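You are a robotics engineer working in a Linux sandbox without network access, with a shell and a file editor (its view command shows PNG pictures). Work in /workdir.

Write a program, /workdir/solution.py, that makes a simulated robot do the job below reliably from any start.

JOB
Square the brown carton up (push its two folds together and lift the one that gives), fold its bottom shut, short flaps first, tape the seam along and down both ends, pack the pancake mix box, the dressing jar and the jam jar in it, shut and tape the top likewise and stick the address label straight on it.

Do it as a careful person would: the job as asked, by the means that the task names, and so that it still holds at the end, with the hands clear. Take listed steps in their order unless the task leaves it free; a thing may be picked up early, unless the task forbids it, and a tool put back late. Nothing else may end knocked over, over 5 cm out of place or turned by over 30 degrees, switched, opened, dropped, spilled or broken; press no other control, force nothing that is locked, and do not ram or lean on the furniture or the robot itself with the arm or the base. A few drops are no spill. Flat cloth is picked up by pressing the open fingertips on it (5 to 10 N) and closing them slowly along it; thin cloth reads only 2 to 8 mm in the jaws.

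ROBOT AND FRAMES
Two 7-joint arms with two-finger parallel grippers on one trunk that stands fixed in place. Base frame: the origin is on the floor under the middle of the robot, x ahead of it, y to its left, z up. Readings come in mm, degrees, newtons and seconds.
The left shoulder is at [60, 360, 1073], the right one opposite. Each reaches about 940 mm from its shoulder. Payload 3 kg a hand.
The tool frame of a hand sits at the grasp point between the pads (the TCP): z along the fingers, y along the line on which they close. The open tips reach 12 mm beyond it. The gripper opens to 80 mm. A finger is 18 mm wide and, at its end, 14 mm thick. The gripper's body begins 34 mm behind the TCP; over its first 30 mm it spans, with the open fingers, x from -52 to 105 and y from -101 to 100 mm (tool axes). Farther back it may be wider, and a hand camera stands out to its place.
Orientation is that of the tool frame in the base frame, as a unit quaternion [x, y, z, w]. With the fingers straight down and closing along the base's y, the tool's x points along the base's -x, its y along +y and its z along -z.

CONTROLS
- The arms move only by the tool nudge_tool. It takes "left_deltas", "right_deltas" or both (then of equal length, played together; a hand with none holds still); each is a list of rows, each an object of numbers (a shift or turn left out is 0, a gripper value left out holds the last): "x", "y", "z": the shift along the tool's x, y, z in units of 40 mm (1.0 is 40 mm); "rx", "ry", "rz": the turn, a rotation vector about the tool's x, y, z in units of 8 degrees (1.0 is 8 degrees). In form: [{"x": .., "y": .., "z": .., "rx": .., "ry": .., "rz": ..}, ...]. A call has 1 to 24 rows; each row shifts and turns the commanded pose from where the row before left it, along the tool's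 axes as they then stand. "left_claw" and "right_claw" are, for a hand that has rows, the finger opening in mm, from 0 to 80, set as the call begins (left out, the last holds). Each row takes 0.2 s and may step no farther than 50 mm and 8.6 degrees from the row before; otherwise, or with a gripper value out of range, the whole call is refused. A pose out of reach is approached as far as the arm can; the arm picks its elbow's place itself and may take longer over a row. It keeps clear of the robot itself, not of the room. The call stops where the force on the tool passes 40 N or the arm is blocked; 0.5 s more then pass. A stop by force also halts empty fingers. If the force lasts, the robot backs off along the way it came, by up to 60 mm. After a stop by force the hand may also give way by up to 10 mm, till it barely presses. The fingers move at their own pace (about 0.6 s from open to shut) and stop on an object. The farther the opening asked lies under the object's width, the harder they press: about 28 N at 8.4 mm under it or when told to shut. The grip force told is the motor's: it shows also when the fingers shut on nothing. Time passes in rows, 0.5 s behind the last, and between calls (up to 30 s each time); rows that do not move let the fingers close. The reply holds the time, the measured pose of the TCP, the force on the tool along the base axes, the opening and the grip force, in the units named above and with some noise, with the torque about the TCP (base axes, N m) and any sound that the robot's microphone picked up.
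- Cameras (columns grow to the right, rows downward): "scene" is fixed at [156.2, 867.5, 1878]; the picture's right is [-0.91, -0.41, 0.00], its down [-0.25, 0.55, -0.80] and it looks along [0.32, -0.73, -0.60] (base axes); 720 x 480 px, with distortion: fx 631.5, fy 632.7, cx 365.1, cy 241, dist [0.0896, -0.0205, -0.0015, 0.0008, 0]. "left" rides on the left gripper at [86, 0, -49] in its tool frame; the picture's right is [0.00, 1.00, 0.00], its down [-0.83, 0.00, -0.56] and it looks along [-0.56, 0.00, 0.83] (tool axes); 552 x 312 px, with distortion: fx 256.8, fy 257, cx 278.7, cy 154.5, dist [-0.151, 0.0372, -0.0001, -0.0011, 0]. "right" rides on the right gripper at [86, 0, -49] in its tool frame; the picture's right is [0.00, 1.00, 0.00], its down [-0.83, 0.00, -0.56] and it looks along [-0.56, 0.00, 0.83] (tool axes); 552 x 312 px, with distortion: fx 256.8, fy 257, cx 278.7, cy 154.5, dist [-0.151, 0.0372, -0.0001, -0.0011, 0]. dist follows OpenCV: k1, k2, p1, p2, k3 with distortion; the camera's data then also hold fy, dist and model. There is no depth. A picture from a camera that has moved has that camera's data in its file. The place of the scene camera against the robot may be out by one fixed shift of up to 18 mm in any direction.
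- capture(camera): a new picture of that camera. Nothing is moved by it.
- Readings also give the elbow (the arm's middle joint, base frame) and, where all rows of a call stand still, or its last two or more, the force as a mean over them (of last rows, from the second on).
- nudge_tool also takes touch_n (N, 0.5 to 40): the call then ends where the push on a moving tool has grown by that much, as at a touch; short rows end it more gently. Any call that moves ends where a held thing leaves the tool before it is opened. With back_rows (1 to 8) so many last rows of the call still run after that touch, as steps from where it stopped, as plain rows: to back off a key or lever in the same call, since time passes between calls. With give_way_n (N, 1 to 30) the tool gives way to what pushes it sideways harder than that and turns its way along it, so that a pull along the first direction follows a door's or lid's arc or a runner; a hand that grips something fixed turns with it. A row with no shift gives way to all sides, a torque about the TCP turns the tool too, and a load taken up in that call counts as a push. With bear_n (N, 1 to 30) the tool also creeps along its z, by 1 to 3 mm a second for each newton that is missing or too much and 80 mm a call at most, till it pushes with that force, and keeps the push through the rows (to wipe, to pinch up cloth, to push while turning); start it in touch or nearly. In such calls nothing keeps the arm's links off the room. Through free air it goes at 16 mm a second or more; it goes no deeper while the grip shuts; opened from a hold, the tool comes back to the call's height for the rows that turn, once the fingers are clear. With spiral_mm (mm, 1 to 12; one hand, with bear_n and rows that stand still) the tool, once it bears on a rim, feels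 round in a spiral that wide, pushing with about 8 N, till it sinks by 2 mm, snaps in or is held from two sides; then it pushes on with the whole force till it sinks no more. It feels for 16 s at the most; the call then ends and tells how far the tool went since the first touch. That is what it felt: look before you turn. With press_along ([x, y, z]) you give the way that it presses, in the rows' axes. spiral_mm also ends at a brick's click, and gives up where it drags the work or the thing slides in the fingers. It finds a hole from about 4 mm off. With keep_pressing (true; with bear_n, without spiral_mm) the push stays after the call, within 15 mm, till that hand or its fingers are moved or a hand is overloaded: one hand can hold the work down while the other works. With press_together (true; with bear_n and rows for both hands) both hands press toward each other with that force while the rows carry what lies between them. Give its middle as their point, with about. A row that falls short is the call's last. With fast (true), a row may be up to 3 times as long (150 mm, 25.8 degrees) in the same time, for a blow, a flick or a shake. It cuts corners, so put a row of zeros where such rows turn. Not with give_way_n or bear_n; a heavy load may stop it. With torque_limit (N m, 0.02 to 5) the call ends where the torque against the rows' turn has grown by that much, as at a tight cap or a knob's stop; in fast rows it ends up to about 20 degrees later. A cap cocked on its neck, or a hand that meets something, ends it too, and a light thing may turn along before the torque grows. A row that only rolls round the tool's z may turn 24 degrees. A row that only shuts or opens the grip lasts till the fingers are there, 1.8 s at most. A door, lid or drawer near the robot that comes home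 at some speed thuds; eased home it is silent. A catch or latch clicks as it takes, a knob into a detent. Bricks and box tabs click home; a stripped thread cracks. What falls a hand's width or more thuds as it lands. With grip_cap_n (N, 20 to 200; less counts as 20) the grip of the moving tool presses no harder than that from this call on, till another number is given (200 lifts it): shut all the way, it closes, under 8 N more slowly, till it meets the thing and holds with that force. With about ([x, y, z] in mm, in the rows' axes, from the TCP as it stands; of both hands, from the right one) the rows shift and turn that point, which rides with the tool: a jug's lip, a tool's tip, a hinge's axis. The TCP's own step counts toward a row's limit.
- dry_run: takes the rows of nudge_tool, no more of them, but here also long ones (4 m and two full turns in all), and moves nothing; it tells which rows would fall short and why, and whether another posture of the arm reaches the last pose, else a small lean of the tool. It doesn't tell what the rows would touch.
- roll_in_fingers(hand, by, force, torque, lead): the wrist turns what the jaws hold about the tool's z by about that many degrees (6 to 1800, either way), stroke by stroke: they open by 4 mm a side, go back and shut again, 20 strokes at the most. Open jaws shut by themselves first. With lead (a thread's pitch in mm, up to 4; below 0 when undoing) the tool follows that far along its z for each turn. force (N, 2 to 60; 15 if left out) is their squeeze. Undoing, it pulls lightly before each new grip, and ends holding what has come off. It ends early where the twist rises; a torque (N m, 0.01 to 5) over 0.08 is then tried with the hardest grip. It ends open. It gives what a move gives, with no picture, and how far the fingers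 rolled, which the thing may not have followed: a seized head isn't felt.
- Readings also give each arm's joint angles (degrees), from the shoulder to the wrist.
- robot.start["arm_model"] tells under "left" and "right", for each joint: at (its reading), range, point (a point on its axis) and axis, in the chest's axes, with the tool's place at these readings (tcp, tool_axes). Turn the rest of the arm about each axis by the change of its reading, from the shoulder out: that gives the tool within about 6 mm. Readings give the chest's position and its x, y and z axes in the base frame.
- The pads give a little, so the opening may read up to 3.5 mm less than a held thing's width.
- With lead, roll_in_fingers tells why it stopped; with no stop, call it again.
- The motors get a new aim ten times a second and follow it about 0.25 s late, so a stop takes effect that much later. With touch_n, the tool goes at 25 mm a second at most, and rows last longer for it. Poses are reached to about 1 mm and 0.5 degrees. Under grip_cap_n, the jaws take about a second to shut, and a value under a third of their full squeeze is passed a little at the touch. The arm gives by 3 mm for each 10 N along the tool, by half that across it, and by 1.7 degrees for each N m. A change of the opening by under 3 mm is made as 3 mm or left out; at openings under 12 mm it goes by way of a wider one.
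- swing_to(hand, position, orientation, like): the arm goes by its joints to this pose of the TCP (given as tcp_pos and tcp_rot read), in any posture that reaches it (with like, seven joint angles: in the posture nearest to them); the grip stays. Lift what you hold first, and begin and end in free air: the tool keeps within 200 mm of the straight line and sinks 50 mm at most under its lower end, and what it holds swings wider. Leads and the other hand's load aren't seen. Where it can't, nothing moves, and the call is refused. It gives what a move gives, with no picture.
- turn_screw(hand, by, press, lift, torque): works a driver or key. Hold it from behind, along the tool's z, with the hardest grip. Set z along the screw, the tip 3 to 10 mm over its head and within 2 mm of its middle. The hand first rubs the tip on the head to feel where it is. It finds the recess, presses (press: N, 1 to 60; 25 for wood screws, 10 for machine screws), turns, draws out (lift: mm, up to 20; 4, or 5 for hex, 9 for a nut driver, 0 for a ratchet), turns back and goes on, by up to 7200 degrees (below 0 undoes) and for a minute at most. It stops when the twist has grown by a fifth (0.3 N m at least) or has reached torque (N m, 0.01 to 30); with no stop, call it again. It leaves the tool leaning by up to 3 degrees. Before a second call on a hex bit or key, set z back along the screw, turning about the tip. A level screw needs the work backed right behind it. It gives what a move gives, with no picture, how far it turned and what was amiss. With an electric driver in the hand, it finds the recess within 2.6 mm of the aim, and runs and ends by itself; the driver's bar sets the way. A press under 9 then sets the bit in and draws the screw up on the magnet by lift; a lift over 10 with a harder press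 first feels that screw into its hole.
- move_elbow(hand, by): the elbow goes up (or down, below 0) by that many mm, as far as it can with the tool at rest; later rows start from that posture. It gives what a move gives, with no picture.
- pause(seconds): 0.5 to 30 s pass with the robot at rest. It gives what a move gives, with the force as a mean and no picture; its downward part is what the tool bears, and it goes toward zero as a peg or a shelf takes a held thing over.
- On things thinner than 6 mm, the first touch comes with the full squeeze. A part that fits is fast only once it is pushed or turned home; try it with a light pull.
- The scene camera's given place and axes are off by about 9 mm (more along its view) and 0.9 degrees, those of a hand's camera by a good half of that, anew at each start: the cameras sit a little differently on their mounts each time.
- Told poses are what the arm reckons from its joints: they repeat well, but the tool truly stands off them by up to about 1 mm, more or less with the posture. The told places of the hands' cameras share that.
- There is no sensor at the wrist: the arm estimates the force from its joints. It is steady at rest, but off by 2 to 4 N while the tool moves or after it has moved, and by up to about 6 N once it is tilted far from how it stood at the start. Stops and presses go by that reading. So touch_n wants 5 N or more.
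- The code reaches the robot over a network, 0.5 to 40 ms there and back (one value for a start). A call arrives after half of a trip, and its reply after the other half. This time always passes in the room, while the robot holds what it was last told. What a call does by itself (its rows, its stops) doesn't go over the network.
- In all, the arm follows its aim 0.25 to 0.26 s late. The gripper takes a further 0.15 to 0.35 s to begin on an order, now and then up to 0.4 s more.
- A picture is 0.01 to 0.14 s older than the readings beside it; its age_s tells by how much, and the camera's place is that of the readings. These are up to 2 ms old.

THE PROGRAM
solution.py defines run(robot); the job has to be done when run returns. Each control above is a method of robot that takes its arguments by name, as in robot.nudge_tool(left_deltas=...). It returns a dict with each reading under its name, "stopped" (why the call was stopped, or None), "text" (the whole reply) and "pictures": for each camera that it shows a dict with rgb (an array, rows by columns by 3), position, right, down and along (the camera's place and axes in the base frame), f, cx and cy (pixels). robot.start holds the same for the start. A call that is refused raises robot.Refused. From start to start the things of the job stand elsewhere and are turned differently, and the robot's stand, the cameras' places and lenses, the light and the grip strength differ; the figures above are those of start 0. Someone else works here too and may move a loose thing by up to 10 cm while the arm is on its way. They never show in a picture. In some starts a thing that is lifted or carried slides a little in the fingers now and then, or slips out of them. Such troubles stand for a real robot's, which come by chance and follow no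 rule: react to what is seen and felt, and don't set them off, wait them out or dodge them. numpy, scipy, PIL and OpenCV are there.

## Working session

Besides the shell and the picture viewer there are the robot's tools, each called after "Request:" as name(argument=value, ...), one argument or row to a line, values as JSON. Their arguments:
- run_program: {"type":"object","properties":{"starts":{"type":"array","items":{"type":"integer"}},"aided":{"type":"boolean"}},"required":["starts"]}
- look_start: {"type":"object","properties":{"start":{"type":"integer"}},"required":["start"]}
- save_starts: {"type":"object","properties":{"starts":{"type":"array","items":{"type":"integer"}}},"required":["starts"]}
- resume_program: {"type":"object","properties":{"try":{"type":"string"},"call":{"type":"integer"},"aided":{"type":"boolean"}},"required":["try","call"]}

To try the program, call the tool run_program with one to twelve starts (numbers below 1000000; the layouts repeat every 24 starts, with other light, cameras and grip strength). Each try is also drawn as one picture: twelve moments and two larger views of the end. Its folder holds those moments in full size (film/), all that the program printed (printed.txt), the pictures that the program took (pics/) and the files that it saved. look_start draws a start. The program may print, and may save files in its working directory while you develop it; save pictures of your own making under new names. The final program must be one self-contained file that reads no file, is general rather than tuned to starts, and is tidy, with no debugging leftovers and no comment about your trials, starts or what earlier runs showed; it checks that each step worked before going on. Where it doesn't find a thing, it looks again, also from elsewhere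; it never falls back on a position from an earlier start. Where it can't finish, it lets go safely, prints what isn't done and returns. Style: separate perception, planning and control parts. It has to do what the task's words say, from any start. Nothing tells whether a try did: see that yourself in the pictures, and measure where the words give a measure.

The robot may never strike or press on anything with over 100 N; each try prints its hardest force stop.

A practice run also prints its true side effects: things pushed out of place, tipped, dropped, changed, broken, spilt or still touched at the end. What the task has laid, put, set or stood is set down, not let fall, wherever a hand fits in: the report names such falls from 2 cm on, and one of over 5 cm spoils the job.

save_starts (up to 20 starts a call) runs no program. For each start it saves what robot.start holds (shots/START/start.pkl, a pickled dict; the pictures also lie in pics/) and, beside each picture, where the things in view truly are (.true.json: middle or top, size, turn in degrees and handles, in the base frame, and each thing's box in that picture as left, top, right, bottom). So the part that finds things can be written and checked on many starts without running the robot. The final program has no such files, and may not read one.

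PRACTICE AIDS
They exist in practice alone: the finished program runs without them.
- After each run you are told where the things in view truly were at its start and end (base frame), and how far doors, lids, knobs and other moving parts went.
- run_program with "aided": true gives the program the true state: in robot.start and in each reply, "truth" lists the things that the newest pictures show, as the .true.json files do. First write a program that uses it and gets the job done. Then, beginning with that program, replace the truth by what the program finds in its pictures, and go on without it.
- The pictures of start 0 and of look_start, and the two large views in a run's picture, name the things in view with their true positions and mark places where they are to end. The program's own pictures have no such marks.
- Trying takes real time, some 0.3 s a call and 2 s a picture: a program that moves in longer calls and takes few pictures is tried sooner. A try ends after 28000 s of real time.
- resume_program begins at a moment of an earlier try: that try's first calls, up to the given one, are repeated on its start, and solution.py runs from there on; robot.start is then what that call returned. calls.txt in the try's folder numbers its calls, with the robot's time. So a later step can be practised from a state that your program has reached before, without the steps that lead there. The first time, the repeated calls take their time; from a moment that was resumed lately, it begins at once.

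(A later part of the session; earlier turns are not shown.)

```bash
cd /workdir; cat src/60_job.py
```

```text
# =============================================================================================
# Control: the job
# =============================================================================================

TRIES = 3


def expect(condition, complaint):
    if not condition:
        raise Trouble(complaint)


def possible(action):
    try:
        action()
    except Trouble:
        return False
    return True


class Job:
    """The steps of the job.  Each looks first, does what is left to do, and checks what came of it."""

    def __init__(self, robot):
        self.body = Body(robot)
        self.room = Room()
        self.mover = Mover(self.body, self.room)
        self.planner = Planner(self.mover.arms, self.room)
        self.eyes = Eyes(self.room)
        self.taken = {}                 # for a hand: what it holds, and where that was taken from with which grasp
        self.holding = False            # whether the left hand holds the flaps shut
        self.gun_home = None
        self.poor_strips = 0            # strips of tape on the seam at hand that have not stuck everywhere
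        self.labelled = False
        self.surveys = itertools.count()

    def steps(self):
        return [('find the things', self.survey), ('square the carton up', self.square_up), ('stand it on its top', self.stand_up),
                ('shut and tape its bottom', self.close), ('put the tape gun aside', self.return_gun), ('turn the carton over', self.turn_over),
                ('open its top out', self.open_out), ('pack the goods', self.pack), ('raise the top flaps', self.gather),
                ('shut and tape its top', self.close), ('put the tape gun back', self.return_gun), ('stick the label on', self.label)]

    def attempt(self, step):
        """Tries a step till it works.  Returns None, or what stood against it."""
        for _ in range(TRIES):
            try:
                return step()
            except Exception as trouble:
                complaint = str(trouble)
                note('trouble', trouble)
                self.let_go()
                if self.taken:
                    break
        return complaint

    # ---- looking

    def picture(self, hand='right'):
        """A picture, with the balls of the robot that may hide things in it."""
        picture, (middles, radii) = self.body.picture(hand), self.mover.other_arm(hand)
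        fingers = finger_balls(self.body.opening(hand))
        fingers[:, :3] = self.body.pose(hand).outer(fingers[:, :3])
        return dict(picture, hand=hand, hiding=np.vstack([np.column_stack([middles[0], radii]), fingers]))

    def views(self, target, distance, slant, azimuth=None):
        """Pictures of a target from one place after another."""
        self.park('left')
        azimuth = bearing(self.planner.out_from('right', target)) if azimuth is None else azimuth
        for aside, slanting, farther in OTHER_VIEWS:
            pose = viewpoint(target, azimuth + aside, slant + slanting, distance + farther)
            if possible(lambda: self.mover.reach('right', [pose], claw=80)):
                yield self.picture()

    def find(self, name):
        place = self.room.places[name]
        for picture in self.views(place.p + 50 * Z, 290, 8 if self.room.carton.holds(place) else 28):
            if self.eyes.locate(name, picture):
                return self.room.places[name]
        raise Trouble('the %s is not to be seen' % name)

    def inspect(self, expected=None, *others):
        """Looks at the carton, which should be as expected, or else like one of the others.  A lying tube is looked into."""
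        carton = self.room.carton = expected or self.room.carton
        top = max(solid.corners()[:, 2].max() for solid in carton.solids())
        pictures = []
        for picture in (self.views(carton.pose.at(0, 0, 70), 350, 48, carton.floor().yaw) if carton.lies() and carton.skew > 10
                        else self.views(carton.pose.at_height(top - 30).p, 330, 20)):
            pictures = pictures[-1:] + [picture]
            if self.eyes.inspect(pictures, others):
                return self.room.carton
        raise Trouble('the carton is not to be seen')

    def approach(self, name, plan, claw):
        """Takes a hand to the start of the path that plan makes for a thing, till the thing is seen to be still there.

        Returns the hand, its path, and how the thing lies off from where the path was made for."""
        places, hidden = self.room.places, False
        for _ in range(4):
            (hand, path), before = plan(), places[name]
            self.park(OTHER[hand])
            self.mover.reach(hand, path, (name, CARTON) if self.room.carton.holds(path[-1]) else (name,), claw)
            seen = self.eyes.locate(name, self.picture(hand))
            if (seen or hidden) and places[name].distance_to(before) < 16 and places[name].angle_to(before) < 10:
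                places[name] = places[name] if hand == 'right' else before
                return hand, path, places[name] @ before.inverse()
            hidden = self.find(name).distance_to(before) < 5 and not seen
        raise Trouble('the %s does not stay where it was seen' % name)

    def survey(self):
        """Looks round till all things are found, then from all sides to learn how the camera sits."""
        pictures, again = [], next(self.surveys)
        self.room.places.clear()
        self.park('left')

        def look(target, azimuth, slant, distance):
            if possible(lambda: self.mover.reach('right', [viewpoint(target, azimuth + 14 * again, slant - 8 * again, distance)])):
                pictures.append(self.picture())
        for count, (ahead, aside, azimuth) in enumerate(SURVEY_VIEWS, 1):
            look((self.room.places.get(TABLE) or BEFORE_ROBOT).at(ahead, aside, 0), azimuth, 35, 480)
            if count >= 3 and self.eyes.survey(pictures):
                break
        else:
            raise Trouble('not all things are to be seen')
        for azimuth, slant, distance in CALIBRATING_VIEWS:
            look(self.room.carton.pose.p, azimuth, slant, distance)
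        self.eyes.calibrate(pictures)

    # ---- getting clear

    def park(self, hand):
        if self.body.aim[hand].distance_to(PARKS[hand]) > 60 and not (hand == 'left' and self.holding):
            expect(self.mover.park(hand), 'the %s hand finds no way back' % hand)

    def take(self, hand, name, grasp, width, claw):
        """Comes down on a thing and grips it."""
        body = self.body
        body.go(hand, grasp.raised(35), step=20)
        expect(not body.go(hand, grasp, step=5, touch_n=10), 'the fingers met something beside the %s' % name)
        expect(abs(body.grip(hand, claw) - width) < 5, 'the %s is not in the fingers' % name)
        self.taken[hand] = name, self.room.places.pop(name), grasp, width
        self.mover.loads[hand] = load_balls(name, self.taken[hand][1].inverse() @ grasp)

    def release(self, hand, height):
        """Opens a hand; what it held is taken to be under it, at this height."""
        name, place, grasp, width = self.taken.pop(hand)
        place = self.body.pose(hand) @ grasp.inverse() @ place
        self.room.places[name] = Pose.upright(place.p, place.yaw).at_height(height)
        self.mover.loads[hand] = NO_LOAD
        self.body.grip(hand, max(width + 14, 50))

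    def set_down(self, hand, pose):
        name, place, grasp, _ = self.taken[hand]
        self.body.go(hand, pose.at_height(min(self.body.aim[hand].p[2], pose.p[2] + 30)), step=20)
        expect(self.body.go(hand, pose.raised(-9), step=2, touch_n=8), 'there is nothing under the %s' % name)
        self.release(hand, (pose @ grasp.inverse() @ place).p[2])

    def put_back(self, hand):
        _, place, grasp, width = self.taken[hand]
        if abs(self.body.opening(hand) - width) < 8:
            if self.body.aim[hand].distance_to(grasp) > 20:
                self.mover.reach(hand, [grasp.raised(100), grasp], (*self.room.places, CARTON), step=25)
            self.set_down(hand, grasp)
        else:
            self.release(hand, place.p[2])
        self.body.go(hand, self.body.aim[hand].raised(90), step=20)

    def let_go(self):
        """Puts back what the hands hold and takes them clear."""
        body = self.body
        self.holding = False
        body.rest()
        for hand in ('right', 'left'):
            pose = body.aim[hand]
            if hand not in self.taken and pose.p[2] < PARKS[hand].p[2] - 30:
                possible(lambda: body.go(hand, pose.backed(30).raised(15), pose.backed(30).raised(90), claw=max(30, body.opening(hand)), step=10))
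            elif hand in self.taken and pose.distance_to(self.taken[hand][2]) > 20:
                possible(lambda: body.go(hand, pose.at_height(min(pose.p[2] + 130, max(pose.p[2], PARKS[hand].p[2]))), step=10))
        for hand in sorted(HANDS, key=lambda hand: hand in self.taken):
            if hand not in self.taken or possible(lambda: self.put_back(hand)):
                possible(lambda: self.park(hand))

    # ---- the goods

    def loose_goods(self):
        return [name for name in GOODS if name in self.room.places and not self.room.carton.holds(self.room.places[name])]

    def carry(self, name, plan):
        """Takes a good and sets it down at the end of the path that plan makes.  If it slips, it is taken again."""
        body, width = self.body, PANCAKE_SIZE[1] if name == PANCAKE else 2 * JAR_RADIUS
        self.find(name)
        for _ in range(TRIES):
            hand, path, change = self.approach(name, plan, 76)
            try:
                self.take(hand, name, change @ path[1], width, width - 12)
                body.go(hand, body.aim[hand].raised(14), step=5)
                body.go(hand, *path[2:-1], step=25, swivel=6)
                expect(abs(body.opening(hand) - width) < 5, 'the %s has slipped out of the fingers' % name)
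                self.set_down(hand, path[-1])
            except Trouble as trouble:
                note('trouble', trouble)
                self.let_go()
                if name in self.room.places and not self.room.carton.holds(self.find(name)):
                    continue
                return
            body.go(hand, body.aim[hand].at_height(max(pose.p[2] for pose in path)), step=25)
            return
        raise Trouble('the %s cannot be carried' % name)

    def shift(self, wanted, plan, space):
        """Shifts one of the wanted goods as plan says, or else another that keeps the hands from it."""
        planner, places = self.planner, self.room.places

        def choices():
            yield from ((name, functools.partial(plan, name)) for name in wanted)
            for blocked in wanted:
                others = sorted(set(self.loose_goods()) - {blocked}, key=lambda name: places[name].distance_to(places[blocked]))
                for group in [[name] for name in others] + [others]:
                    with self.room.without(group):
                        helps = possible(lambda: plan(blocked))
                    yield from ((name, functools.partial(planner.freeing, name, blocked, space)) for name in group if helps)
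        for name, choice in choices():
            if possible(choice):
                return self.carry(name, choice)
        raise Trouble('the %s cannot be shifted' % wanted[0])

    def clear(self, space):
        """Sets aside the goods that stand in the working space."""
        planner, places = self.planner, self.room.places
        for _ in range(8):
            wanted = [name for name in self.loose_goods() if planner.in_way(name, places[name], space)]
            if not wanted:
                return
            self.shift(sorted(wanted, key=lambda name: -places[name].p[1]), lambda name: planner.clearing(name, space), space)
        raise Trouble('the goods do not get out of the way')

    def pack(self):
        """The pancake box goes in first, since the hand needs the empty carton for it."""
        planner = self.planner
        for _ in range(10):
            waiting = [PANCAKE] if PANCAKE in self.loose_goods() else self.loose_goods()
            if waiting:
                self.inspect()
                ready = next((name for name in waiting if possible(lambda: planner.packing(name))), None)
                if ready:
                    self.carry(ready, lambda: planner.packing(ready))
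                    self.find(ready)
                else:
                    self.shift(waiting, lambda name: planner.fetching(name, NO_LOAD), NO_LOAD)
        expect(not self.loose_goods(), 'not all goods are in the carton')
        for name in GOODS:
            del self.room.places[name]

    # ---- the carton

    def make_room(self):
        """Slides the flat carton to where both hands get at its folds, and clears the table round it."""
        body, planner = self.body, self.planner
        for _ in range(4):
            floor = self.room.carton.floor()
            goal = floor if planner.foldable(floor, 4) else planner.fold_start()
            self.clear(planner.working_space(goal))
            if goal is not floor:
                path = riding(flat_press(floor, 3), [floor, floor.toward(goal, 1.05)])
                self.mover.reach('right', [path[0].raised(60)] + path, (CARTON,), 80)
                body.go('right', path[0].raised(8), step=15)
                body.go('right', path[0], step=2)
                body.go('right', path[1], step=5, swivel=1)
                body.go('right', path[1].raised(60))
            if self.inspect(Carton.lying(goal, 2)).floor().distance_to(floor) < 5 and goal is floor:
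                return
        raise Trouble('the flat carton does not slide')

    def lift_fold(self):
        """Both hands push the folds together and raise the right one, till the walls stand square."""
        body, carton, goal = self.body, self.room.carton, self.planner.fold_goal()
        approach, lift = fold_approach(carton.floor(), carton.skew), fold_lift(carton.floor(), goal, carton.skew)
        after = {'left': fold_release(goal), 'right': fold_arc(goal, 90, 133)}
        for hand in ('right', 'left'):
            self.mover.reach(hand, approach[hand] + lift[hand] + after[hand], (CARTON,), 30)
        self.room.carton = carton.sheared(45)
        body.move({hand: path[1:2] for hand, path in approach.items()}, step=20)
        body.move({hand: path[2:] for hand, path in approach.items()}, step=4)
        for part, step, least in ((slice(1), 2, 10), (slice(7), 5, 5)):
            body.move({hand: path[part] for hand, path in lift.items()}, step=step, swivel=2)
            note('lift', (body.force('left'), body.force('right')))
            expect(carton.skew > 10 or (body.force('left') - body.force('right')) @ goal.y > least, 'the fingers have missed the folds')
        body.move({hand: path[min(7, len(path) - 1):] for hand, path in lift.items()}, step=5, swivel=2)
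        self.room.carton = Carton.lying(goal, 90)
        expect(body.force('right')[2] > 4, 'the fold has not come up')
< truncated lines 290-375 >
...ht')
            mover.reach('right', [hold.raised(90), hold], (CARTON,), 80)
            body.go('right', hold.raised(65))
            for pose, opening in (short_hold(carton, angle) for angle in (54, 60, 66, 73, 81, 90)):
                body.go('right', pose, claw=opening, step=4)
            self.room.carton = carton.with_flap(FAR, 90).with_flap(NEAR, 90)
        fold, rest = long_folding(carton, 'left', first, max(38, first)), long_folding(carton, 'left', max(38, first), 85)
        above = [fold[0].raised(20).moved(carton.pose.y * 60), fold[0].raised(20), fold[0].raised(9)]
        mover.reach('left', above + fold, (CARTON,), 0, later=rest + [seam_press(carton), side_press(carton)])
        self.press_along('left', above[1:], fold)
        if first < 35:
            body.go('right', hold.backed(25), step=5)
            body.go('right', hold.backed(150))
        body.go('left', *rest, step=5)
        self.room.carton = self.room.carton.with_flap(LEFT, 85)

    def fold_long_flaps(self):
        """The flaps shut together, so that neither comes down on the other's fingertips.  The left hand ends astride the seam."""
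        self.fold_left_flap()
        body, carton = self.body, self.room.carton
        fold, together = long_folding(carton, 'right', carton.upper[RIGHT], 55), {hand: long_folding(carton, hand, 55, 90) for hand in HANDS}
        above = [fold[0].raised(40), fold[0].raised(9)]
        self.mover.reach('right', above + fold + together['right'], (CARTON,), 0)
        self.press_along('right', above, fold)
        body.go('left', *long_folding(carton, 'left', 85, 55), step=5)
        body.move(together, step=5)
        body.go('left', seam_press(carton), claw=30, step=3, swivel=4)
        body.go('right', together['right'][-1].raised(12), step=4)
        body.go('right', together['right'][-1].backed(110))
        self.holding = True
        expect(self.inspect(carton.changed(upper=SHUT, skew=np.clip(carton.skew, 87.8, 92.2))).upper == SHUT, 'the flaps are not shut')

    def hold_seam(self):
        press = seam_press(self.room.carton)
        self.park('right')
        self.mover.reach('left', [press.raised(70), press], (CARTON,), 30, later=[side_press(self.room.carton)])
        expect(not self.body.go('left', press.raised(24), step=5, touch_n=12), 'the flaps are not shut')
        self.body.go('left', press, step=2)
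        self.holding = True

    def close(self):
        self.stage_gun()
        carton = self.room.carton
        if self.inspect(carton, carton.changed(upper=SPRUNG, taped=False)).upper == SHUT:
            self.hold_seam()
        else:
            self.centre()
            self.fold_short_flaps()
            self.centre()
            self.fold_long_flaps()
        self.tape()

    def tip(self):
        """Both hands squeeze the carton between its long walls and give it a quarter turn."""
        body, carton, site = self.body, self.room.carton, self.planner.site()
        down, inward, turning, outward, up = parts = quarter_turn(carton, site)
        self.mover.reach_both({hand: [pose for paths in parts for pose in paths[hand]] for hand in HANDS}, (CARTON,), {'left': 0, 'right': 80})
        body.move(down, step=20)
        body.move(inward, step=2)
        expect((body.force('left') - body.force('right')) @ carton.pose.y > 14, 'the fingers have missed the walls')
        body.move(turning, step=7, swivel=3)
        body.move(outward, step=3)
        body.move(up)
        self.inspect(tipped(carton, site), carton)

    def turn_over(self):
        carton = self.room.carton
        self.inspect(carton, *([] if carton.lower == SHUT else [tipped(carton, self.planner.site())]))
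        for _ in range(4):
            if self.room.carton.lower != SHUT:
                self.clear(self.planner.working_space())
                self.tip()
        expect(self.room.carton.lower == SHUT, 'the carton does not turn over')

    def push_flaps(self, above, pairs):
        """Both hands come down beside two opposite flaps and push them at once, so that the carton stays put."""
        paths = by_hand(pairs)
        self.mover.reach_both({hand: [path[0].raised(above)] + path for hand, path in paths.items()}, (CARTON,),
                              dict.fromkeys(HANDS, 50))
        self.body.move(paths, step=8)
        self.body.move({hand: [path[-1].raised(above)] for hand, path in paths.items()})

    def open_out(self):
        """Sets the goods ready, then bends the long flaps far out to let the hand in."""
        planner = self.planner
        self.centre()
        space = planner.working_space()
        for name in GOODS * 2:
            place, fetch = self.room.places[name], functools.partial(planner.fetching, space=space)
            if not planner.takeable(name, place, 6) or not planner.packable(name, place, 4) and possible(lambda: fetch(name)):
                self.shift([name], fetch, space)
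        self.clear(space)
        self.inspect()
        self.centre()
        carton = self.room.carton
        self.push_flaps(50, [long_spread(carton, angle) for angle in np.r_[span(14, -135, 10), -135, -135, span(-120, -30, 15)]])
        carton = self.inspect(carton.with_flap(LEFT, -68).with_flap(RIGHT, -68))
        expect(max(carton.upper[LEFT], carton.upper[RIGHT]) < -55, 'the long flaps are not open wide')

    def gather(self):
        carton = self.inspect()
        first = min(carton.upper[LEFT], carton.upper[RIGHT]) - 12
        pairs = [long_gather(carton, angle) for angle in np.r_[span(first, 18, 10), span(8, -22, 10)]]
        beside = {hand: pose.moved(carton.pose.y * SIDES[hand] * 22) for hand, pose in pairs[0].items()}
        self.push_flaps(70, [beside] + pairs)
        carton = self.inspect(carton.with_flap(LEFT, -6).with_flap(RIGHT, -6))
        expect(min(carton.upper[LEFT], carton.upper[RIGHT]) > -18, 'the long flaps have not come up')

    # ---- taping

    def slide_gun(self, way):
        """Slides the gun by its knob along the way, or a part of it.  Where the knob is out of reach, the fingertips press on the roll."""
        body, start = self.body, self.room.places[GUN]
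        path, pinched = self.planner.gun_dragging(way)
        self.park('left')
        self.mover.reach('right', path, (GUN,), 50 if pinched else 18)
        if self.eyes.locate(GUN, self.picture()) and self.room.places[GUN].distance_to(start) > 12:
            return
        self.gun_home = self.gun_home or start
        self.press_along('right', path[1:2], [path[2]] * 2)
        if not pinched or abs(body.grip('right', KNOB_WIDTH - 9) - KNOB_WIDTH) < 4:
            body.go('right', *path[3:-1], step=6 if pinched else 3, swivel=3)
            self.room.places[GUN] = path[-2] @ path[2].inverse() @ start
        else:
            note('knob', body.opening('right'))
        if pinched:
            body.grip('right', 50)
        body.go('right', body.aim['right'].raised(50), step=15)

    def stage_gun(self):
        """Slides the gun to where its handle can be taken."""
        for _ in range(7):
            self.find(GUN)
            if self.planner.gun_ready():
                return
            self.slide_gun(self.planner.gun_fetching())
        raise Trouble('the tape gun does not come within reach')

    def take_gun(self):
        """Returns how the gun lies in the fingers when they have just shut on it."""
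        places = self.room.places
        self.stage_gun()
        self.approach(GUN, lambda: ('right', [(places[GUN] @ GUN_HOLD).raised(by) for by in (90, 0, 110)]), 50)
        self.gun_home, grip = self.gun_home or places[GUN], places[GUN] @ GUN_HOLD
        self.take('right', GUN, grip, HANDLE_WIDTH, 0)
        seat = self.eyes.gun_seat(self.picture())
        snap(self, 'seat')
        self.body.go('right', grip.raised(14), step=5)
        self.body.go('right', grip.raised(100), step=10)
        return seat

    def bring_gun(self):
        """Brings the gun to the far end of the carton, anew if it slips.  Returns how far it has sunk out of the fingers."""
        lid = self.room.carton.lid()
        far, top, near, cut = taping(lid)
        above, start = far[0].moved(lid.x * 28 + Z * 100), far[0].moved(lid.x * 15)
        for tolerance in (9, 12, 20, 60):
            seat = self.take_gun()
            self.body.go('left', seam_press(self.room.carton), step=2)
            if abs(self.body.opening('right') - HANDLE_WIDTH) < 5:
                self.mover.reach('right', [above, start] + far + top[:5], (CARTON,), step=25, later=top[5:] + near + cut)
                self.body.go('right', start, step=10)
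                self.body.settle('right')
                at_grip, at_roller = self.eyes.gun_seat(self.picture()) - seat
                note('sunk', (round(at_grip, 1), round(at_roller, 1), seat))
                snap(self, 'start')
                if abs(self.body.opening('right') - HANDLE_WIDTH) < 5 and abs(at_grip) < 8 and abs(at_roller - at_grip) < tolerance:
                    return at_grip if abs(at_grip) > 2.5 else 0
                self.body.go('right', above, step=20)
            self.put_back('right')
        raise Trouble('the tape gun does not stay in the fingers')

    def return_gun(self):
        places = self.room.places
        for count in range(7):
            if self.find(GUN).distance_to(self.gun_home) < 20 + 3 * count and places[GUN].angle_to(self.gun_home) < 12 + 1.5 * count:
                return
            self.slide_gun(self.planner.gun_returning(self.gun_home))
        raise Trouble('the tape gun does not go back to its place')

    def roll_tape(self, far, top, near):
        """Runs the roller over the carton.  Returns whether tape was heard to rip off the roll all the way, unbroken."""
        body, carton = self.body, self.room.carton
        ahead, aside = carton.pose.x, side_press(carton)
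        body.hear()
        self.press_along('right', [far[0].moved(ahead * 12)], far[:3], step=3)
        first = body.hear()
        body.go('right', *far[3:], step=3)
        body.go('right', *top[:5], step=4)
        body.go('left', body.aim['left'].raised(19), step=5)
        body.go('left', body.aim['left'].moved(carton.pose.y * 40 + Z * 30), aside.raised(39), claw=40)
        self.press_along('left', [aside.raised(18)], [aside] * 2)
        body.go('right', *top[5:], step=5, swivel=2)
        body.go('right', *near[:-2], step=3, swivel=3)
        middle = body.hear()
        body.go('right', *near[-2:], step=3)
        last = body.hear()
        note('rips', [''.join(w[0] for w in part) for part in (first, middle, last)])
        return 'rip' in first and middle.count('rip') >= 11 and 'snap' not in middle and 'rip' in last

    def cut_tape(self, cut):
        """Turns the blade to the near end and creeps on till the tape snaps.  Returns whether it did."""
        body, box = self.body, self.room.carton.pose
        body.go('right', *cut, step=6, swivel=3)
        for ahead in range(8, 30, 2):
            if 'snap' in body.sounds:
                break
            body.go('right', cut[-1].moved(box.x * ahead), step=2)
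        note('cut', (ahead, body.sounds))
        body.go('right', cut[-1].moved(-box.x * 25), step=5)
        body.go('right', cut[-1].moved(-box.x * 25 - box.y * 170).at_height(1080), step=20)
        return 'snap' in body.hear()

    def tape(self):
        """Lays one strip.  After a strip that has not stuck everywhere, the next is pressed on harder."""
        body, lid = self.body, self.room.carton.lid()
        *tracks, cut = taping(lid, self.bring_gun(), 1.5 * self.poor_strips)
        stuck = self.roll_tape(*tracks)
        carton = self.room.carton = self.room.carton.changed(taped=True)
        snap(self, 'near')
        severed = self.cut_tape(cut)
        body.go('left', body.aim['left'].moved(lid.y * 30 + Z * 60))
        self.holding = False
        self.park('left')
        self.put_back('right')
        self.poor_strips = 0 if stuck else self.poor_strips + 1
        expect(stuck and severed, 'the tape has not stuck all along the seam and down both ends')
        expect(self.inspect(carton, carton.changed(upper=SPRUNG, taped=False)).taped, 'the tape does not hold')

    # ---- labelling

    def find_label(self):
        """Where the label lies on the lid, in the lid's frame; or None."""
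        lid = self.inspect().lid()
        for picture in itertools.islice(self.views(lid.p, 260, 15), 3):
            place = self.eyes.seek_label(picture)
            if place:
                return lid.inverse() @ place
        return None

    def lay_label(self):
        body, lid = self.body, self.room.carton.lid()
        self.find(FEEDER)
        _, peel, change = self.approach(FEEDER, self.planner.peeling, 50)
        path = label_laying(lid, np.sign(peel[0].x @ self.room.places[FEEDER].y))
        body.go('right', change @ peel[1], step=5)
        body.grip('right', 0)
        body.go('right', *(change @ pose for pose in peel[2:]), step=5)
        self.mover.loads['right'] = LABEL_BALLS
        try:
            self.mover.reach('right', path, (CARTON,), step=15)
        finally:
            self.mover.loads['right'] = NO_LOAD
        snap(self, 'over')
        body.go('right', *path[1:], step=4)
        self.labelled = True
        pin, away = label_pin(lid, 8), label_pin(lid, -50).moved(lid.y * 50)
        self.mover.reach('left', [away, pin], (CARTON,), 0)
        self.press_along('left', [label_pin(lid, -25), label_pin(lid, -12)], [pin] * 2)
        snap(self, 'pinned')
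        body.go('right', path[-1].raised(4), claw=12)
        body.rest(1)
        body.go('right', path[-1].raised(4).backed(40), step=3)
        snap(self, 'left')
        body.go('left', label_pin(lid, -25), away, step=10)
        self.park('left')
        body.go('right', path[-1].raised(70).backed(60), step=10)

    def press_label(self):
        lid, stops = self.room.carton.lid(), span(48, -48, 16)
        self.mover.reach('right', [label_dab(lid, stops[0], -50), label_dab(lid, stops[-1], 0)], (CARTON,), 24)
        for along in stops:
            self.press_along('right', [label_dab(lid, along, -8)], [label_dab(lid, along, depth) for depth in (5, 5, -8)])
        self.body.go('right', label_dab(lid, stops[-1], -80))

    def label(self):
        self.inspect()
        if not self.labelled:
            self.lay_label()
        self.press_label()
        place = self.find_label()
        note('label', place and (place.p, place.yaw))
        self.labelled = place is not None
        expect(self.labelled, 'the label is not on the carton')
        expect(abs(wrap(place.yaw, 180)) < 10, 'the label is askew')


def run(robot):
    job = Job(robot)
    steps = job.steps()
    for done, (_, step) in enumerate(steps):
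        complaint = job.attempt(step)
        if complaint:
            print('Stopped because %s.  Not done: %s.' % (complaint, '; '.join(task for task, _ in steps[done:])))
            return
    job.let_go()
```

```bash
cd /workdir; sed -n 288,378p src/60_job.py
```

```text
        self.room.carton = Carton.lying(goal, 90)
        expect(body.force('right')[2] > 4, 'the fold has not come up')
        body.go('left', *after['left'][:2], step=3)
        body.go('left', *after['left'][2:])

    def square_up(self):
        """The creases are bent well past square, since they spring back."""
        body = self.body
        if self.room.carton.skew > 10:
            self.inspect()
        if self.room.carton.skew < 10:
            self.make_room()
        if self.room.carton.skew < 75:
            self.lift_fold()
        else:
            touch = fold_arc(self.room.carton.floor(), self.room.carton.skew, 133)
            self.mover.reach('right', [touch[0].raised(60)] + touch, (CARTON,), 30)
            body.go('right', touch[0].raised(10), step=10)
        floor = self.room.carton.floor()
        body.go('right', *fold_arc(floor, self.room.carton.skew, 133), step=4)
        body.rest(6)
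        back = fold_arc(floor, 130, 92)
        body.go('right', *back, step=5)
        body.go('right', back[-1].moved(30 * Z - 8 * floor.y))
        expect(abs(self.inspect(Carton.lying(floor, 90)).skew - 90) < 7, 'the carton is not square')

    def stand_up(self):
        body, carton = self.body, self.room.carton
        if carton.stands():
            self.inspect()
            return
        poses = standing_up(carton, self.planner.site())
        paths = ([pinch.moved(carton.pose.z * 45)] + riding(pinch, [carton.pose] + poses)
                 for pinch in (flap_pinch(carton, aside, camera) for aside in (20, 40, 60) for camera in (1, -1)))
        path = self.planner.best(paths, CARTON, hand='left')
        self.park('right')
        self.mover.reach('left', path, (CARTON,), 30)
        body.go('left', path[1], step=8)
        expect(1 < body.grip('left', 0) < 7, 'the flap is not in the fingers')
        body.go('left', *path[2:-1], step=15, swivel=4)
        body.go('left', path[-1], step=2)
        expect(body.opening('left') > 1, 'the carton has slipped out of the fingers')
        self.room.carton = carton.changed(pose=poses[-1].raised(1.5))
        body.grip('left', 30)
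        body.go('left', path[-1].raised(60))
        self.inspect()

    def press_along(self, hand, above, path, step=5):
        """Comes down on the first pose of a path and follows it."""
        self.body.go(hand, *above, step=10)
        self.body.go(hand, path[0], step=2)
        self.body.go(hand, *path[1:], step=step)

    def ride_flap(self, above, path):
        self.mover.reach('right', above + path, (CARTON,), 0)
        self.press_along('right', above, path)

    def centre(self):
        """Slides the standing carton to its site, if it has wandered off and has a flap up to take it by."""
        body = self.body
        for _ in range(3):
            carton = self.room.carton
            goal = self.planner.site().at_height(carton.pose.p[2])
            if np.all(np.abs(goal.inner(carton.pose.p)) < (10, 18, 1)) and goal.angle_to(carton.pose) < 3.5 or abs(carton.upper[RIGHT]) > 25:
                return
            path = self.planner.best((flap_slide(carton, goal, camera) for camera in (1, -1)), CARTON)
            self.mover.reach('right', path, (CARTON,), 30)
            body.go('right', path[1], step=8)
            expect(1 < body.grip('right', 0) < 7, 'the flap is not in the fingers')
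            body.go('right', *path[2:], step=5, swivel=2)
            body.grip('right', 30)
            body.go('right', path[-1].backed(50))
            self.inspect(carton.changed(pose=goal))

    def fold_short_flaps(self):
        for wall in (FAR, NEAR):
            if self.room.carton.upper[wall] < 35:
                above, fold, leaving = short_folding(self.room.carton, wall)
                self.ride_flap(above, fold)
                self.body.go('right', *leaving, step=8)
                expect(self.inspect(self.room.carton.with_flap(wall, 55)).upper[wall] > 35, 'a short flap has not folded')

    def fold_left_flap(self):
        """The right hand holds the short flaps down till the left flap lies over them."""
        body, mover, carton = self.body, self.mover, self.room.carton
        (hold, _), first = short_hold(carton, 90), carton.upper[LEFT]
        if first < 35:
            self.park('right')
            mover.reach('right', [hold.raised(90), hold], (CARTON,), 80)
            body.go('right', hold.raised(65))
            for pose, opening in (short_hold(carton, angle) for angle in (54, 60, 66, 73, 81, 90)):
```

```bash
cd /workdir; cat src/50_body.py; cat src/30_arms.py
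```

```text
# =============================================================================================
# Control: moving the arms
# =============================================================================================

class Refusal(Trouble):
    """The robot would not do what it was asked, and has not moved."""


class Body:
    """The robot's readings and its plain moves."""

    ROWS = 24           # in one call

    def __init__(self, robot):
        self.robot = robot
        self.reading = dict(robot.start)
        self.aim = {hand: self.pose(hand) for hand in HANDS}
        self.sounds = []

    def ask(self, control, **arguments):
        try:
            reply = getattr(self.robot, control)(**arguments)
        except self.robot.Refused as refusal:
            raise Refusal('the robot refused: %s' % refusal) from refusal
        self.reading.update(reply)
        self.sounds += [word for line in re.findall('^heard.*', reply['text'], re.MULTILINE) for word in re.findall('rip|snap', line)]
        if reply['stopped']:
            self.aim = {hand: self.pose(hand) for hand in HANDS}
            if 'touch_n' not in arguments:
                raise Trouble(reply['stopped'])
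        return reply

    def hear(self):
        """The sounds of the tape since they were last asked for."""
        sounds, self.sounds = self.sounds, []
        return sounds

    def pose(self, hand):
        *axis, w = self.reading[hand + '_tcp_rot']
        size = np.linalg.norm(axis) + 1e-12
        return Pose(self.reading[hand + '_tcp_pos'], from_rotvec(np.array(axis) / size * 2 * math.atan2(size, w)))

    def force(self, hand):
        return np.array(self.reading[hand + '_contact_force'], float)

    def joints(self, hand):
        return np.array([self.reading[hand + '_joint angles']], float)

    def opening(self, hand):
        return self.reading[hand + '_width']

    @staticmethod
    def rows(start, path):
        rows = []
        for before, after in zip([start] + path, path):
            change = before.inverse() @ after
            values = np.concatenate([change.p / 40, np.degrees(to_rotvec(change.R)) / 8])
            rows.append(dict(zip(('x', 'y', 'z', 'rx', 'ry', 'rz'), values.tolist())))
        return rows

    def move(self, paths, step=45, swivel=8, claws=None, **options):
        """Takes the hands through equally long lists of poses.  Returns whether a touch ended the move."""
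        hands = list(paths)
        filled = dict(zip(hands, subdivide([[self.aim[hand]] + list(paths[hand]) for hand in hands], step, swivel)))
        openings = {hand + '_claw': float(width) for hand, width in (claws or {}).items()}
        for first in range(0, len(filled[hands[0]]), self.ROWS):
            parts = {hand: filled[hand][first:first + self.ROWS] for hand in hands}
            deltas = {hand + '_deltas': self.rows(self.aim[hand], parts[hand]) for hand in hands}
            reply = self.ask('nudge_tool', **deltas, **openings, **options)
            if reply['stopped']:
                return True
            short = [hand for hand in hands if self.pose(hand).angle_to(parts[hand][-1]) > 8
                     or self.pose(hand).distance_to(parts[hand][-1]) > (12 if hand + ' hand out of reach' in reply['text'] else 22)]
            self.aim.update({hand: self.pose(hand) if hand in short else parts[hand][-1] for hand in hands})
            if short:
                raise Trouble('the %s hand fell short' % short[0])
        return False

    def go(self, hand, *path, claw=None, **options):
        return self.move({hand: path}, claws=None if claw is None else {hand: claw}, **options)

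    def settle(self, hand, trust=0):
        """Rows only tell changes, so the aim strays.  A hand in free air shows where it is, and less surely how it is turned."""
        self.aim[hand] = Pose(self.pose(hand).p, self.aim[hand].toward(self.pose(hand), trust).R)

    def grip(self, hand, width):
        self.ask('nudge_tool', **{hand + '_deltas': [{}], hand + '_claw': float(width)})
        return self.opening(hand)

    def picture(self, hand):
        return self.ask('capture', camera=hand)['pictures'][hand]

    def rest(self, seconds=0.5):
        self.ask('pause', seconds=seconds)

    def swing(self, hand, pose, posture):
        """Takes an arm to a posture.  Returns whether the robot would."""
        spin = to_rotvec(pose.R)
        angle = np.linalg.norm(spin) + 1e-12
        quaternion = (spin / angle * math.sin(angle / 2)).tolist() + [math.cos(angle / 2)]
        try:
            self.ask('swing_to', hand=hand, position=pose.p.tolist(), orientation=quaternion, like=posture.tolist())
        except Refusal:
            return False
        self.aim[hand] = self.pose(hand)
        return True

    def falls_short(self, hand, path):
        """Whether the robot itself expects this hand to fall short somewhere on a path."""
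        rows = self.rows(self.aim[hand], list(path)[:self.ROWS])
        try:
            return 'fall short' in self.robot.dry_run(**{hand + '_deltas': rows})['text']
        except self.robot.Refused:
            return False


class Mover:
    """Brings a hand through free air to where a path begins, in a posture that can follow the path."""

    def __init__(self, body, room):
        self.body, self.room = body, room
        chest = Pose(body.reading['chest position'], np.array(body.reading['chest axes'], float).T)
        self.arms = {hand: Arm(body.reading['arm_model'][hand], chest) for hand in HANDS}
        self.loads = {hand: NO_LOAD for hand in HANDS}

    def other_arm(self, hand, spare=0):
        """The other arm's balls; the robot keeps a little farther off the thick links."""
        middles, radii = self.arms[OTHER[hand]].balls(self.body.joints(OTHER[hand]), self.carried(OTHER[hand]))
        return middles, radii + spare + 6 * (radii > 45)

    def reach(self, hand, path, handled=(), claw=None, step=45, beside=None, later=()):
        """Goes to path[0], if need be by way of the parking place.

        The rest of the path may touch the things in handled.  It has to pass the other arm, or the balls beside.
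        The poses in later come after it, once the other arm has moved."""
        if claw is not None and abs(claw - self.body.opening(hand)) > 3:
            self.body.grip(hand, claw)
        solids, beside = self.room.solids(*handled), beside or self.other_arm(hand, 0 if len(path) > 1 else 20)

        def rate(q):
            rating = self.arms[hand].rate(q, path, solids, self.carried(hand), beside) - (0 if len(path) > 1 else 8)
            return np.minimum(rating, self.arms[hand].rate(q, [*path, *later], solids, self.carried(hand))) if later else rating
        if not self.travel(hand, path[0], rate, step) or len(path) > 1 and rate(self.body.joints(hand))[0] < -3:
            feasible = rate(self.arms[hand].postures(path[0])).max(initial=0) > 0
            if not (feasible and self.park(hand, step) and self.travel(hand, path[0], rate, step)):
                raise Trouble('the %s hand finds no way there' % hand)

    def park(self, hand, step=45):
        """Takes a hand out of the way, with its arm in a plain posture."""
        def rate(q):
            return np.maximum(40 - np.abs(q[:, [2, 4]]).max(axis=1) / 2, 1)
        for _ in range(6):
            if self.travel(hand, PARKS[hand], rate, step):
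                return True
            freer = self.routes(hand).escape()
            if not freer:
                break
            self.body.go(hand, freer, step=10)
        return False

    def carried(self, hand):
        return np.vstack([self.loads[hand], finger_balls(self.body.opening(hand))])

    def routes(self, hand):
        return Routes(self.arms[hand], self.body.joints(hand), self.body.aim[hand], self.room.solids(), self.carried(hand), self.other_arm(hand))

    def travel(self, hand, goal, rate, step):
        """Takes the best route to a pose.  Returns whether there was one."""
        body = self.body
        for before, posture, after in self.routes(hand).toward(goal, rate):
            if posture is None and body.falls_short(hand, after):
                continue
            if posture is not None:
                body.go(hand, *before, step=step)
                if not body.swing(hand, after[0], posture):
                    continue
            body.go(hand, *after, step=step)
            body.settle(hand, 0 if len(self.loads[hand]) else 0.3)
            return True
        return False

    def reach_both(self, paths, handled, claws):
        """Brings both hands to where their paths begin, in postures that leave room for each other."""
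        paths = {hand: paths[hand][:1] + filled for hand, filled in zip(paths, subdivide(list(paths.values()), *STRIDE))}
        left, right = self.arms['left'], self.arms['right']
        postures = left.postures(paths['left'][0])
        ratings = left.rate(postures, paths['left'], self.room.solids(*handled))
        if ratings.max(initial=0) <= 0:
            raise Trouble('the left hand cannot reach there')
        likely = postures[[np.argmax(ratings - np.abs(postures - self.body.joints('left')).max(axis=1) / 20)]]
        self.reach('right', paths['right'], handled, claws['right'], beside=left.sweep(likely, paths['left']))
        self.reach('left', paths['left'], handled, claws['left'], beside=right.sweep(self.body.joints('right'), paths['right']))


# =============================================================================================
# Planning: the arms
# =============================================================================================

TIP_CAMERA_SIDE, TIP_FAR_SIDE = vec(9, 0, 12), vec(-9, 0, 12)      # edges of the fingertips, tool frame
HAND_BALLS = np.array(                                             # x, y, z, radius in the tool frame
    [(0, y, -56, 24) for y in range(-80, 81, 20)]
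    + [(0, -78, -84, 24), (0, -45, -85, 30), (0, 0, -85, 32), (0, 45, -85, 30), (0, 80, -86, 24), (-38, 0, -58, 19), (-38, 0, -72, 19),
       (88, 0, -62, 25), (52, 0, -75, 15), (0, 0, -125, 46), (0, -55, -122, 32), (0, 55, -122, 32),
       (0, 0, -170, 48), (0, 0, -210, 54)], float)
STRAIGHT_ELBOW = 30            # the fourth joint's reading when the arm is stretched
ENOUGH_MARGIN = 22             # degrees from the joints' limits beyond which nothing is gained
ENOUGH_ROOM = 25               # mm from obstacles beyond which nothing is gained
STRIDE = 35, 9                 # mm and degrees between the poses at which a path is checked


def finger_balls(opening):
    return np.array([(0, side * (opening / 2 + out), z, radius) for side in (-1, 1)
                     for out, z, radius in ((7, 3, 9), (9, -10, 11), (13, -24, 13))], float)


class Arm:
    """The kinematics of one arm, worked out for many postures at once."""

    def __init__(self, model, chest):
        self.zero = np.array(model['at'], float)
        self.limits = np.array(model['range'], float)
        self.limits[3, 0] = STRAIGHT_ELBOW
        self.points = chest.outer(model['point'])
        self.axes = np.array([unit(chest.R @ axis) for axis in model['axis']])
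        self.tool = chest @ Pose(model['tcp'], np.array(model['tool_axes'], float).T)
        self.cross = np.array([np.cross(np.eye(3), axis) for axis in self.axes])
        self.shoulder = self.points[0]

    def chain(self, q):
        """The tool's places and orientations, and the joints' points and axes."""
        angles = np.radians(q - self.zero)[:, :, None, None]
        spins = np.eye(3) + np.sin(angles) * self.cross + (1 - np.cos(angles)) * (self.cross @ self.cross)
        R, t = np.broadcast_to(np.eye(3), (len(q), 3, 3)), np.zeros((len(q), 3))
        points, directions = np.empty((len(q), 7, 3)), np.empty((len(q), 7, 3))
        for i in range(7):
            points[:, i], directions[:, i] = R @ self.points[i] + t, R @ self.axes[i]
            R = R @ spins[:, i]
            t = points[:, i] - R @ self.points[i]
        return R @ self.tool.p + t, R @ self.tool.R, points, directions

    def nearer(self, q, pose):
        """The least joint motion toward a pose, and how far off the tool was (mm)."""
        p, R, points, directions = self.chain(q)
        Q = pose.R @ R.transpose(0, 2, 1)
        spin = np.stack([Q[:, 2, 1] - Q[:, 1, 2], Q[:, 0, 2] - Q[:, 2, 0], Q[:, 1, 0] - Q[:, 0, 1]], 1) / 2
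        size = np.linalg.norm(spin, axis=1) + 1e-12
        spin *= (np.arctan2(size, (np.trace(Q, axis1=1, axis2=2) - 1) / 2) / size)[:, None]
        error = np.hstack([(pose.p - p) / 300, spin])
        J = np.concatenate([np.cross(directions, p[:, None] - points) / 300, directions], 2)
        step = np.degrees(J @ np.linalg.solve(J.transpose(0, 2, 1) @ J + 4e-4 * np.eye(6), error[:, :, None]))[:, :, 0]
        step *= np.minimum(1, 25 / (np.abs(step).max(axis=1, keepdims=True) + 1e-9))
        return q + step, 300 * np.linalg.norm(error, axis=1)

    def postures(self, pose, count=90):
        """Different postures that reach a pose."""
        q = np.random.RandomState(0).uniform(self.limits[:, 0] * 0.85, self.limits[:, 1] * 0.85, (count, 7))
        q[:, 1], q[:, 3] = np.abs(q[:, 1]) * 0.8, 100
        for _ in range(32):
            q, off = self.nearer(q, pose)
            q = np.clip(q, self.limits[:, 0] + 4, self.limits[:, 1] - 4)
        kept = []
        for posture in q[off < 1]:
            if all(np.abs(posture - other).max() > 8 for other in kept):
                kept.append(posture)
        return np.array(kept).reshape(-1, 7)

    def follow(self, q, path, first=0):
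        """The postures along a path (steps, postures, joints) and each one's least margin to the limits, from a first step on."""
        trail, lost = [q], np.zeros(len(q), bool)
        for pose in subdivide([path], *STRIDE)[0]:
            for _ in range(3):
                q, off = self.nearer(q, pose)
            lost |= (off > 3) | (np.abs(q - trail[-1]).max(axis=1) > 35)
            trail.append(q)
            if lost.all():
                break
        trail = np.array(trail)
        return trail, np.where(lost, -99, self.margin(trail[first:]).min(axis=0, initial=180))

    def margin(self, q):
        return np.minimum(q - self.limits[:, 0], self.limits[:, 1] - q).min(axis=-1)

    def balls(self, q, extra=NO_LOAD):
        """The middles and radii of balls that cover forearm, wrist, hand and what rides on the tool."""
        p, R, points, directions = self.chain(q)
        riding = np.vstack([HAND_BALLS, extra])
        elbow, wrist, across = points[:, 3], points[:, 5], directions[:, 5]
        links = [(wrist, 58), (wrist + 70 * across, 52), (wrist + (elbow - wrist) * 0.25 + 60 * across, 48),
                 ((elbow + wrist) / 2, 62), (wrist + (elbow - wrist) * 0.75, 66), (elbow, 80)]
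        middles = np.concatenate([np.stack([middle for middle, _ in links], 1),
                                  p[:, None] + riding[:, :3] @ R.transpose(0, 2, 1)], 1)
        return middles, np.concatenate([[radius for _, radius in links], riding[:, 3]])

    def sweep(self, q, path):
        """The arm's balls at each pose of a path that it follows from one posture."""
        trail = self.follow(q, path)[0][:, 0]
        return self.balls(trail[np.minimum(np.arange(len(path)), len(trail) - 1)])

    def room(self, trail, solids, extra=NO_LOAD, other=None):
        """For each posture's trail, the least distance to the solids and to the other arm's balls (still or in step)."""
        middles, radii = self.balls(trail.reshape(-1, 7), extra)
        own = len(radii) - len(extra)
        least = np.minimum(clearance(middles, [solid for solid in solids if not solid.support], radii),
                           clearance(middles[:, :own], [solid for solid in solids if solid.support], radii[:own]))
        least, middles = least.reshape(trail.shape[:2]), middles.reshape(*trail.shape[:2], -1, 3)
        for k, radius in enumerate(other[1] if other else ()):
            apart = np.linalg.norm(middles - other[0][:, None, None, k], axis=-1) - radii - radius
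            least = np.minimum(least, apart.min(axis=-1))
        return least.min(axis=0)

    def rate(self, q, path, solids, extra=NO_LOAD, other=None):
        """How well each posture follows a path; at 0 it meets a limit or an obstacle."""
        if not len(q):
            return np.zeros(0)
        trail, margin = self.follow(q, path)
        score = np.minimum(margin, ENOUGH_MARGIN)
        able = margin > 0
        if able.any():
            room = self.room(trail[:, able], solids, extra, other)
            score[able] = np.minimum(score[able], 3 + room) + np.minimum(room, ENOUGH_ROOM) / 10 + score[able] / 10
        return score

    def best_rating(self, path, solids=(), extra=NO_LOAD):
        return self.rate(self.postures(path[0]), path, solids, extra).max(initial=-99)


def tilt_and_twist(R):
    """An orientation as a tilt from straight down (rotation vector) and a twist about the fingers."""
    axis = np.cross(-Z, R[:, 2])
    size = np.linalg.norm(axis)
    tilt = axis / size * math.atan2(size, -R[2, 2]) if size > 1e-9 else np.zeros(3)
    return tilt, bearing((DOWN.T @ from_rotvec(-tilt) @ R)[:, 0])


def crossings(start, end):
    """Ways from one pose to another that keep the fingers as low as they can, twisting either way round."""
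    (tilt0, twist0), (tilt1, twist1) = tilt_and_twist(start.R), tilt_and_twist(end.R)
    short = wrap(twist1 - twist0)
    for twist in (short, short - math.copysign(360, short)):
        if abs(twist) < 320:
            count = max(3, math.ceil(abs(twist) / 30))
            yield [Pose(start.p + (end.p - start.p) * share,
                        from_rotvec(tilt0 + (tilt1 - tilt0) * share) @ DOWN @ turn(Z, twist0 + twist * share))
                   for share in np.linspace(0, 1, count + 1)]


class Routes:
    """Finds ways through free air for one arm, from where it stands."""

    HEIGHTS = (0, 960, 1040, 1120, 1200)
    GOOD = 18

    def __init__(self, arm, q, start, solids, extra, other):
        self.arm, self.q, self.start = arm, q, start
        self.solids, self.extra, self.other = solids, extra, other

    def toward(self, goal, rate):
        """Yields (poses before a swing, the swing's posture or None, poses after), the best first.

        rate tells how good the postures are in which the arm may arrive."""
        found, tried = [], set()
        for height in self.HEIGHTS:
            lifted, hover = (pose.at_height(max(height, pose.p[2])) for pose in (self.start, goal))
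            if (lifted.p[2], hover.p[2]) in tried:
                continue
            tried.add((lifted.p[2], hover.p[2]))
            for crossing in self.direct(lifted, hover):
                way = crossing + [goal]
                rating, q = self.travel(self.q, [self.start] + way)
                if rating[0] > 0:
                    rating = min(rating[0], rate(q)[0])
                    if rating >= self.GOOD:
                        yield [], None, way
                    else:
                        found.append((rating, ([], None, way)))
            if 1000 < height < 1200:
                found += self.swings(lifted, hover, goal, rate)
        found.sort(key=lambda entry: -entry[0])
        yield from (route for rating, route in found[:8] if rating > 0)

    def direct(self, lifted, hover):
        """Straight crossings, then ones that bend toward the robot, to the arm's own side or away from the robot."""
        outward = unit(level((lifted.p + hover.p) / 2 - self.arm.shoulder))
        aside = np.cross(Z, outward) * np.sign(self.arm.shoulder[1])
        for bend in (0 * Z, -110 * outward, 160 * aside, 70 * outward, 160 * aside - 110 * outward):
            for crossing in crossings(lifted, hover):
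                shares = np.linspace(0, 1, len(crossing))
                yield [pose.moved(bend * sin(180 * share)) for pose, share in zip(crossing, shares)]

    def travel(self, q, way):
        """Rates a way through free air.  Where it starts or ends near something, it may stay that near."""
        trail, margin = self.arm.follow(q, way, 1)
        if (margin <= 0).all():
            return margin, trail[-1]
        return np.minimum(np.minimum(margin + 8, 30), self.clearness(trail)), trail[-1]

    def clearness(self, trail):
        room, *ends = (self.arm.room(part, self.solids, self.extra, self.other) for part in (trail, trail[:1], trail[-1:]))
        return np.where(room >= np.maximum(np.minimum(*ends), -8) - 1, 30, room - 6)

    def escape(self):
        """The end of a short straight move that frees an arm from a tight spot; or None."""
        def room(trail):
            return self.arm.room(trail, self.solids, self.extra, self.other)[0]

        def freedom(trail):
            return min(room(trail[-1:]), 3 * self.arm.margin(trail[-1])[0], 60)
        now, goals = self.q[None], []
        for way in itertools.product((-1, 0, 1), (-1, 0, 1), (0, 1)):
            goal = self.start.moved(25 * vec(*way))
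            trail, margin = self.arm.follow(self.q, between(self.start, goal, 4), 4)
            if margin[0] > 0 and room(trail) > min(room(now), 8) - 1 and freedom(trail) > freedom(now) + 4:
                goals.append((freedom(trail), goal))
        return max(goals, key=lambda entry: entry[0])[1] if goals else None

    def swings(self, lifted, hover, goal, rate):
        rating, q = self.travel(self.q, [self.start, lifted])
        postures = self.arm.postures(hover)
        if rating[0] <= 0 or not len(postures):
            return []
        ratings, arrived = self.travel(postures, [hover, goal])
        ratings = np.minimum(ratings, rate(arrived))
        trail = q + (postures - q) * np.linspace(0, 1, 25)[:, None, None]
        ratings = np.minimum(ratings, self.clearness(trail) - 8) - np.abs(postures - q).max(axis=1) / 60
        return [(rating, ([lifted], posture, [hover, goal])) for rating, posture in zip(ratings, postures)]
```

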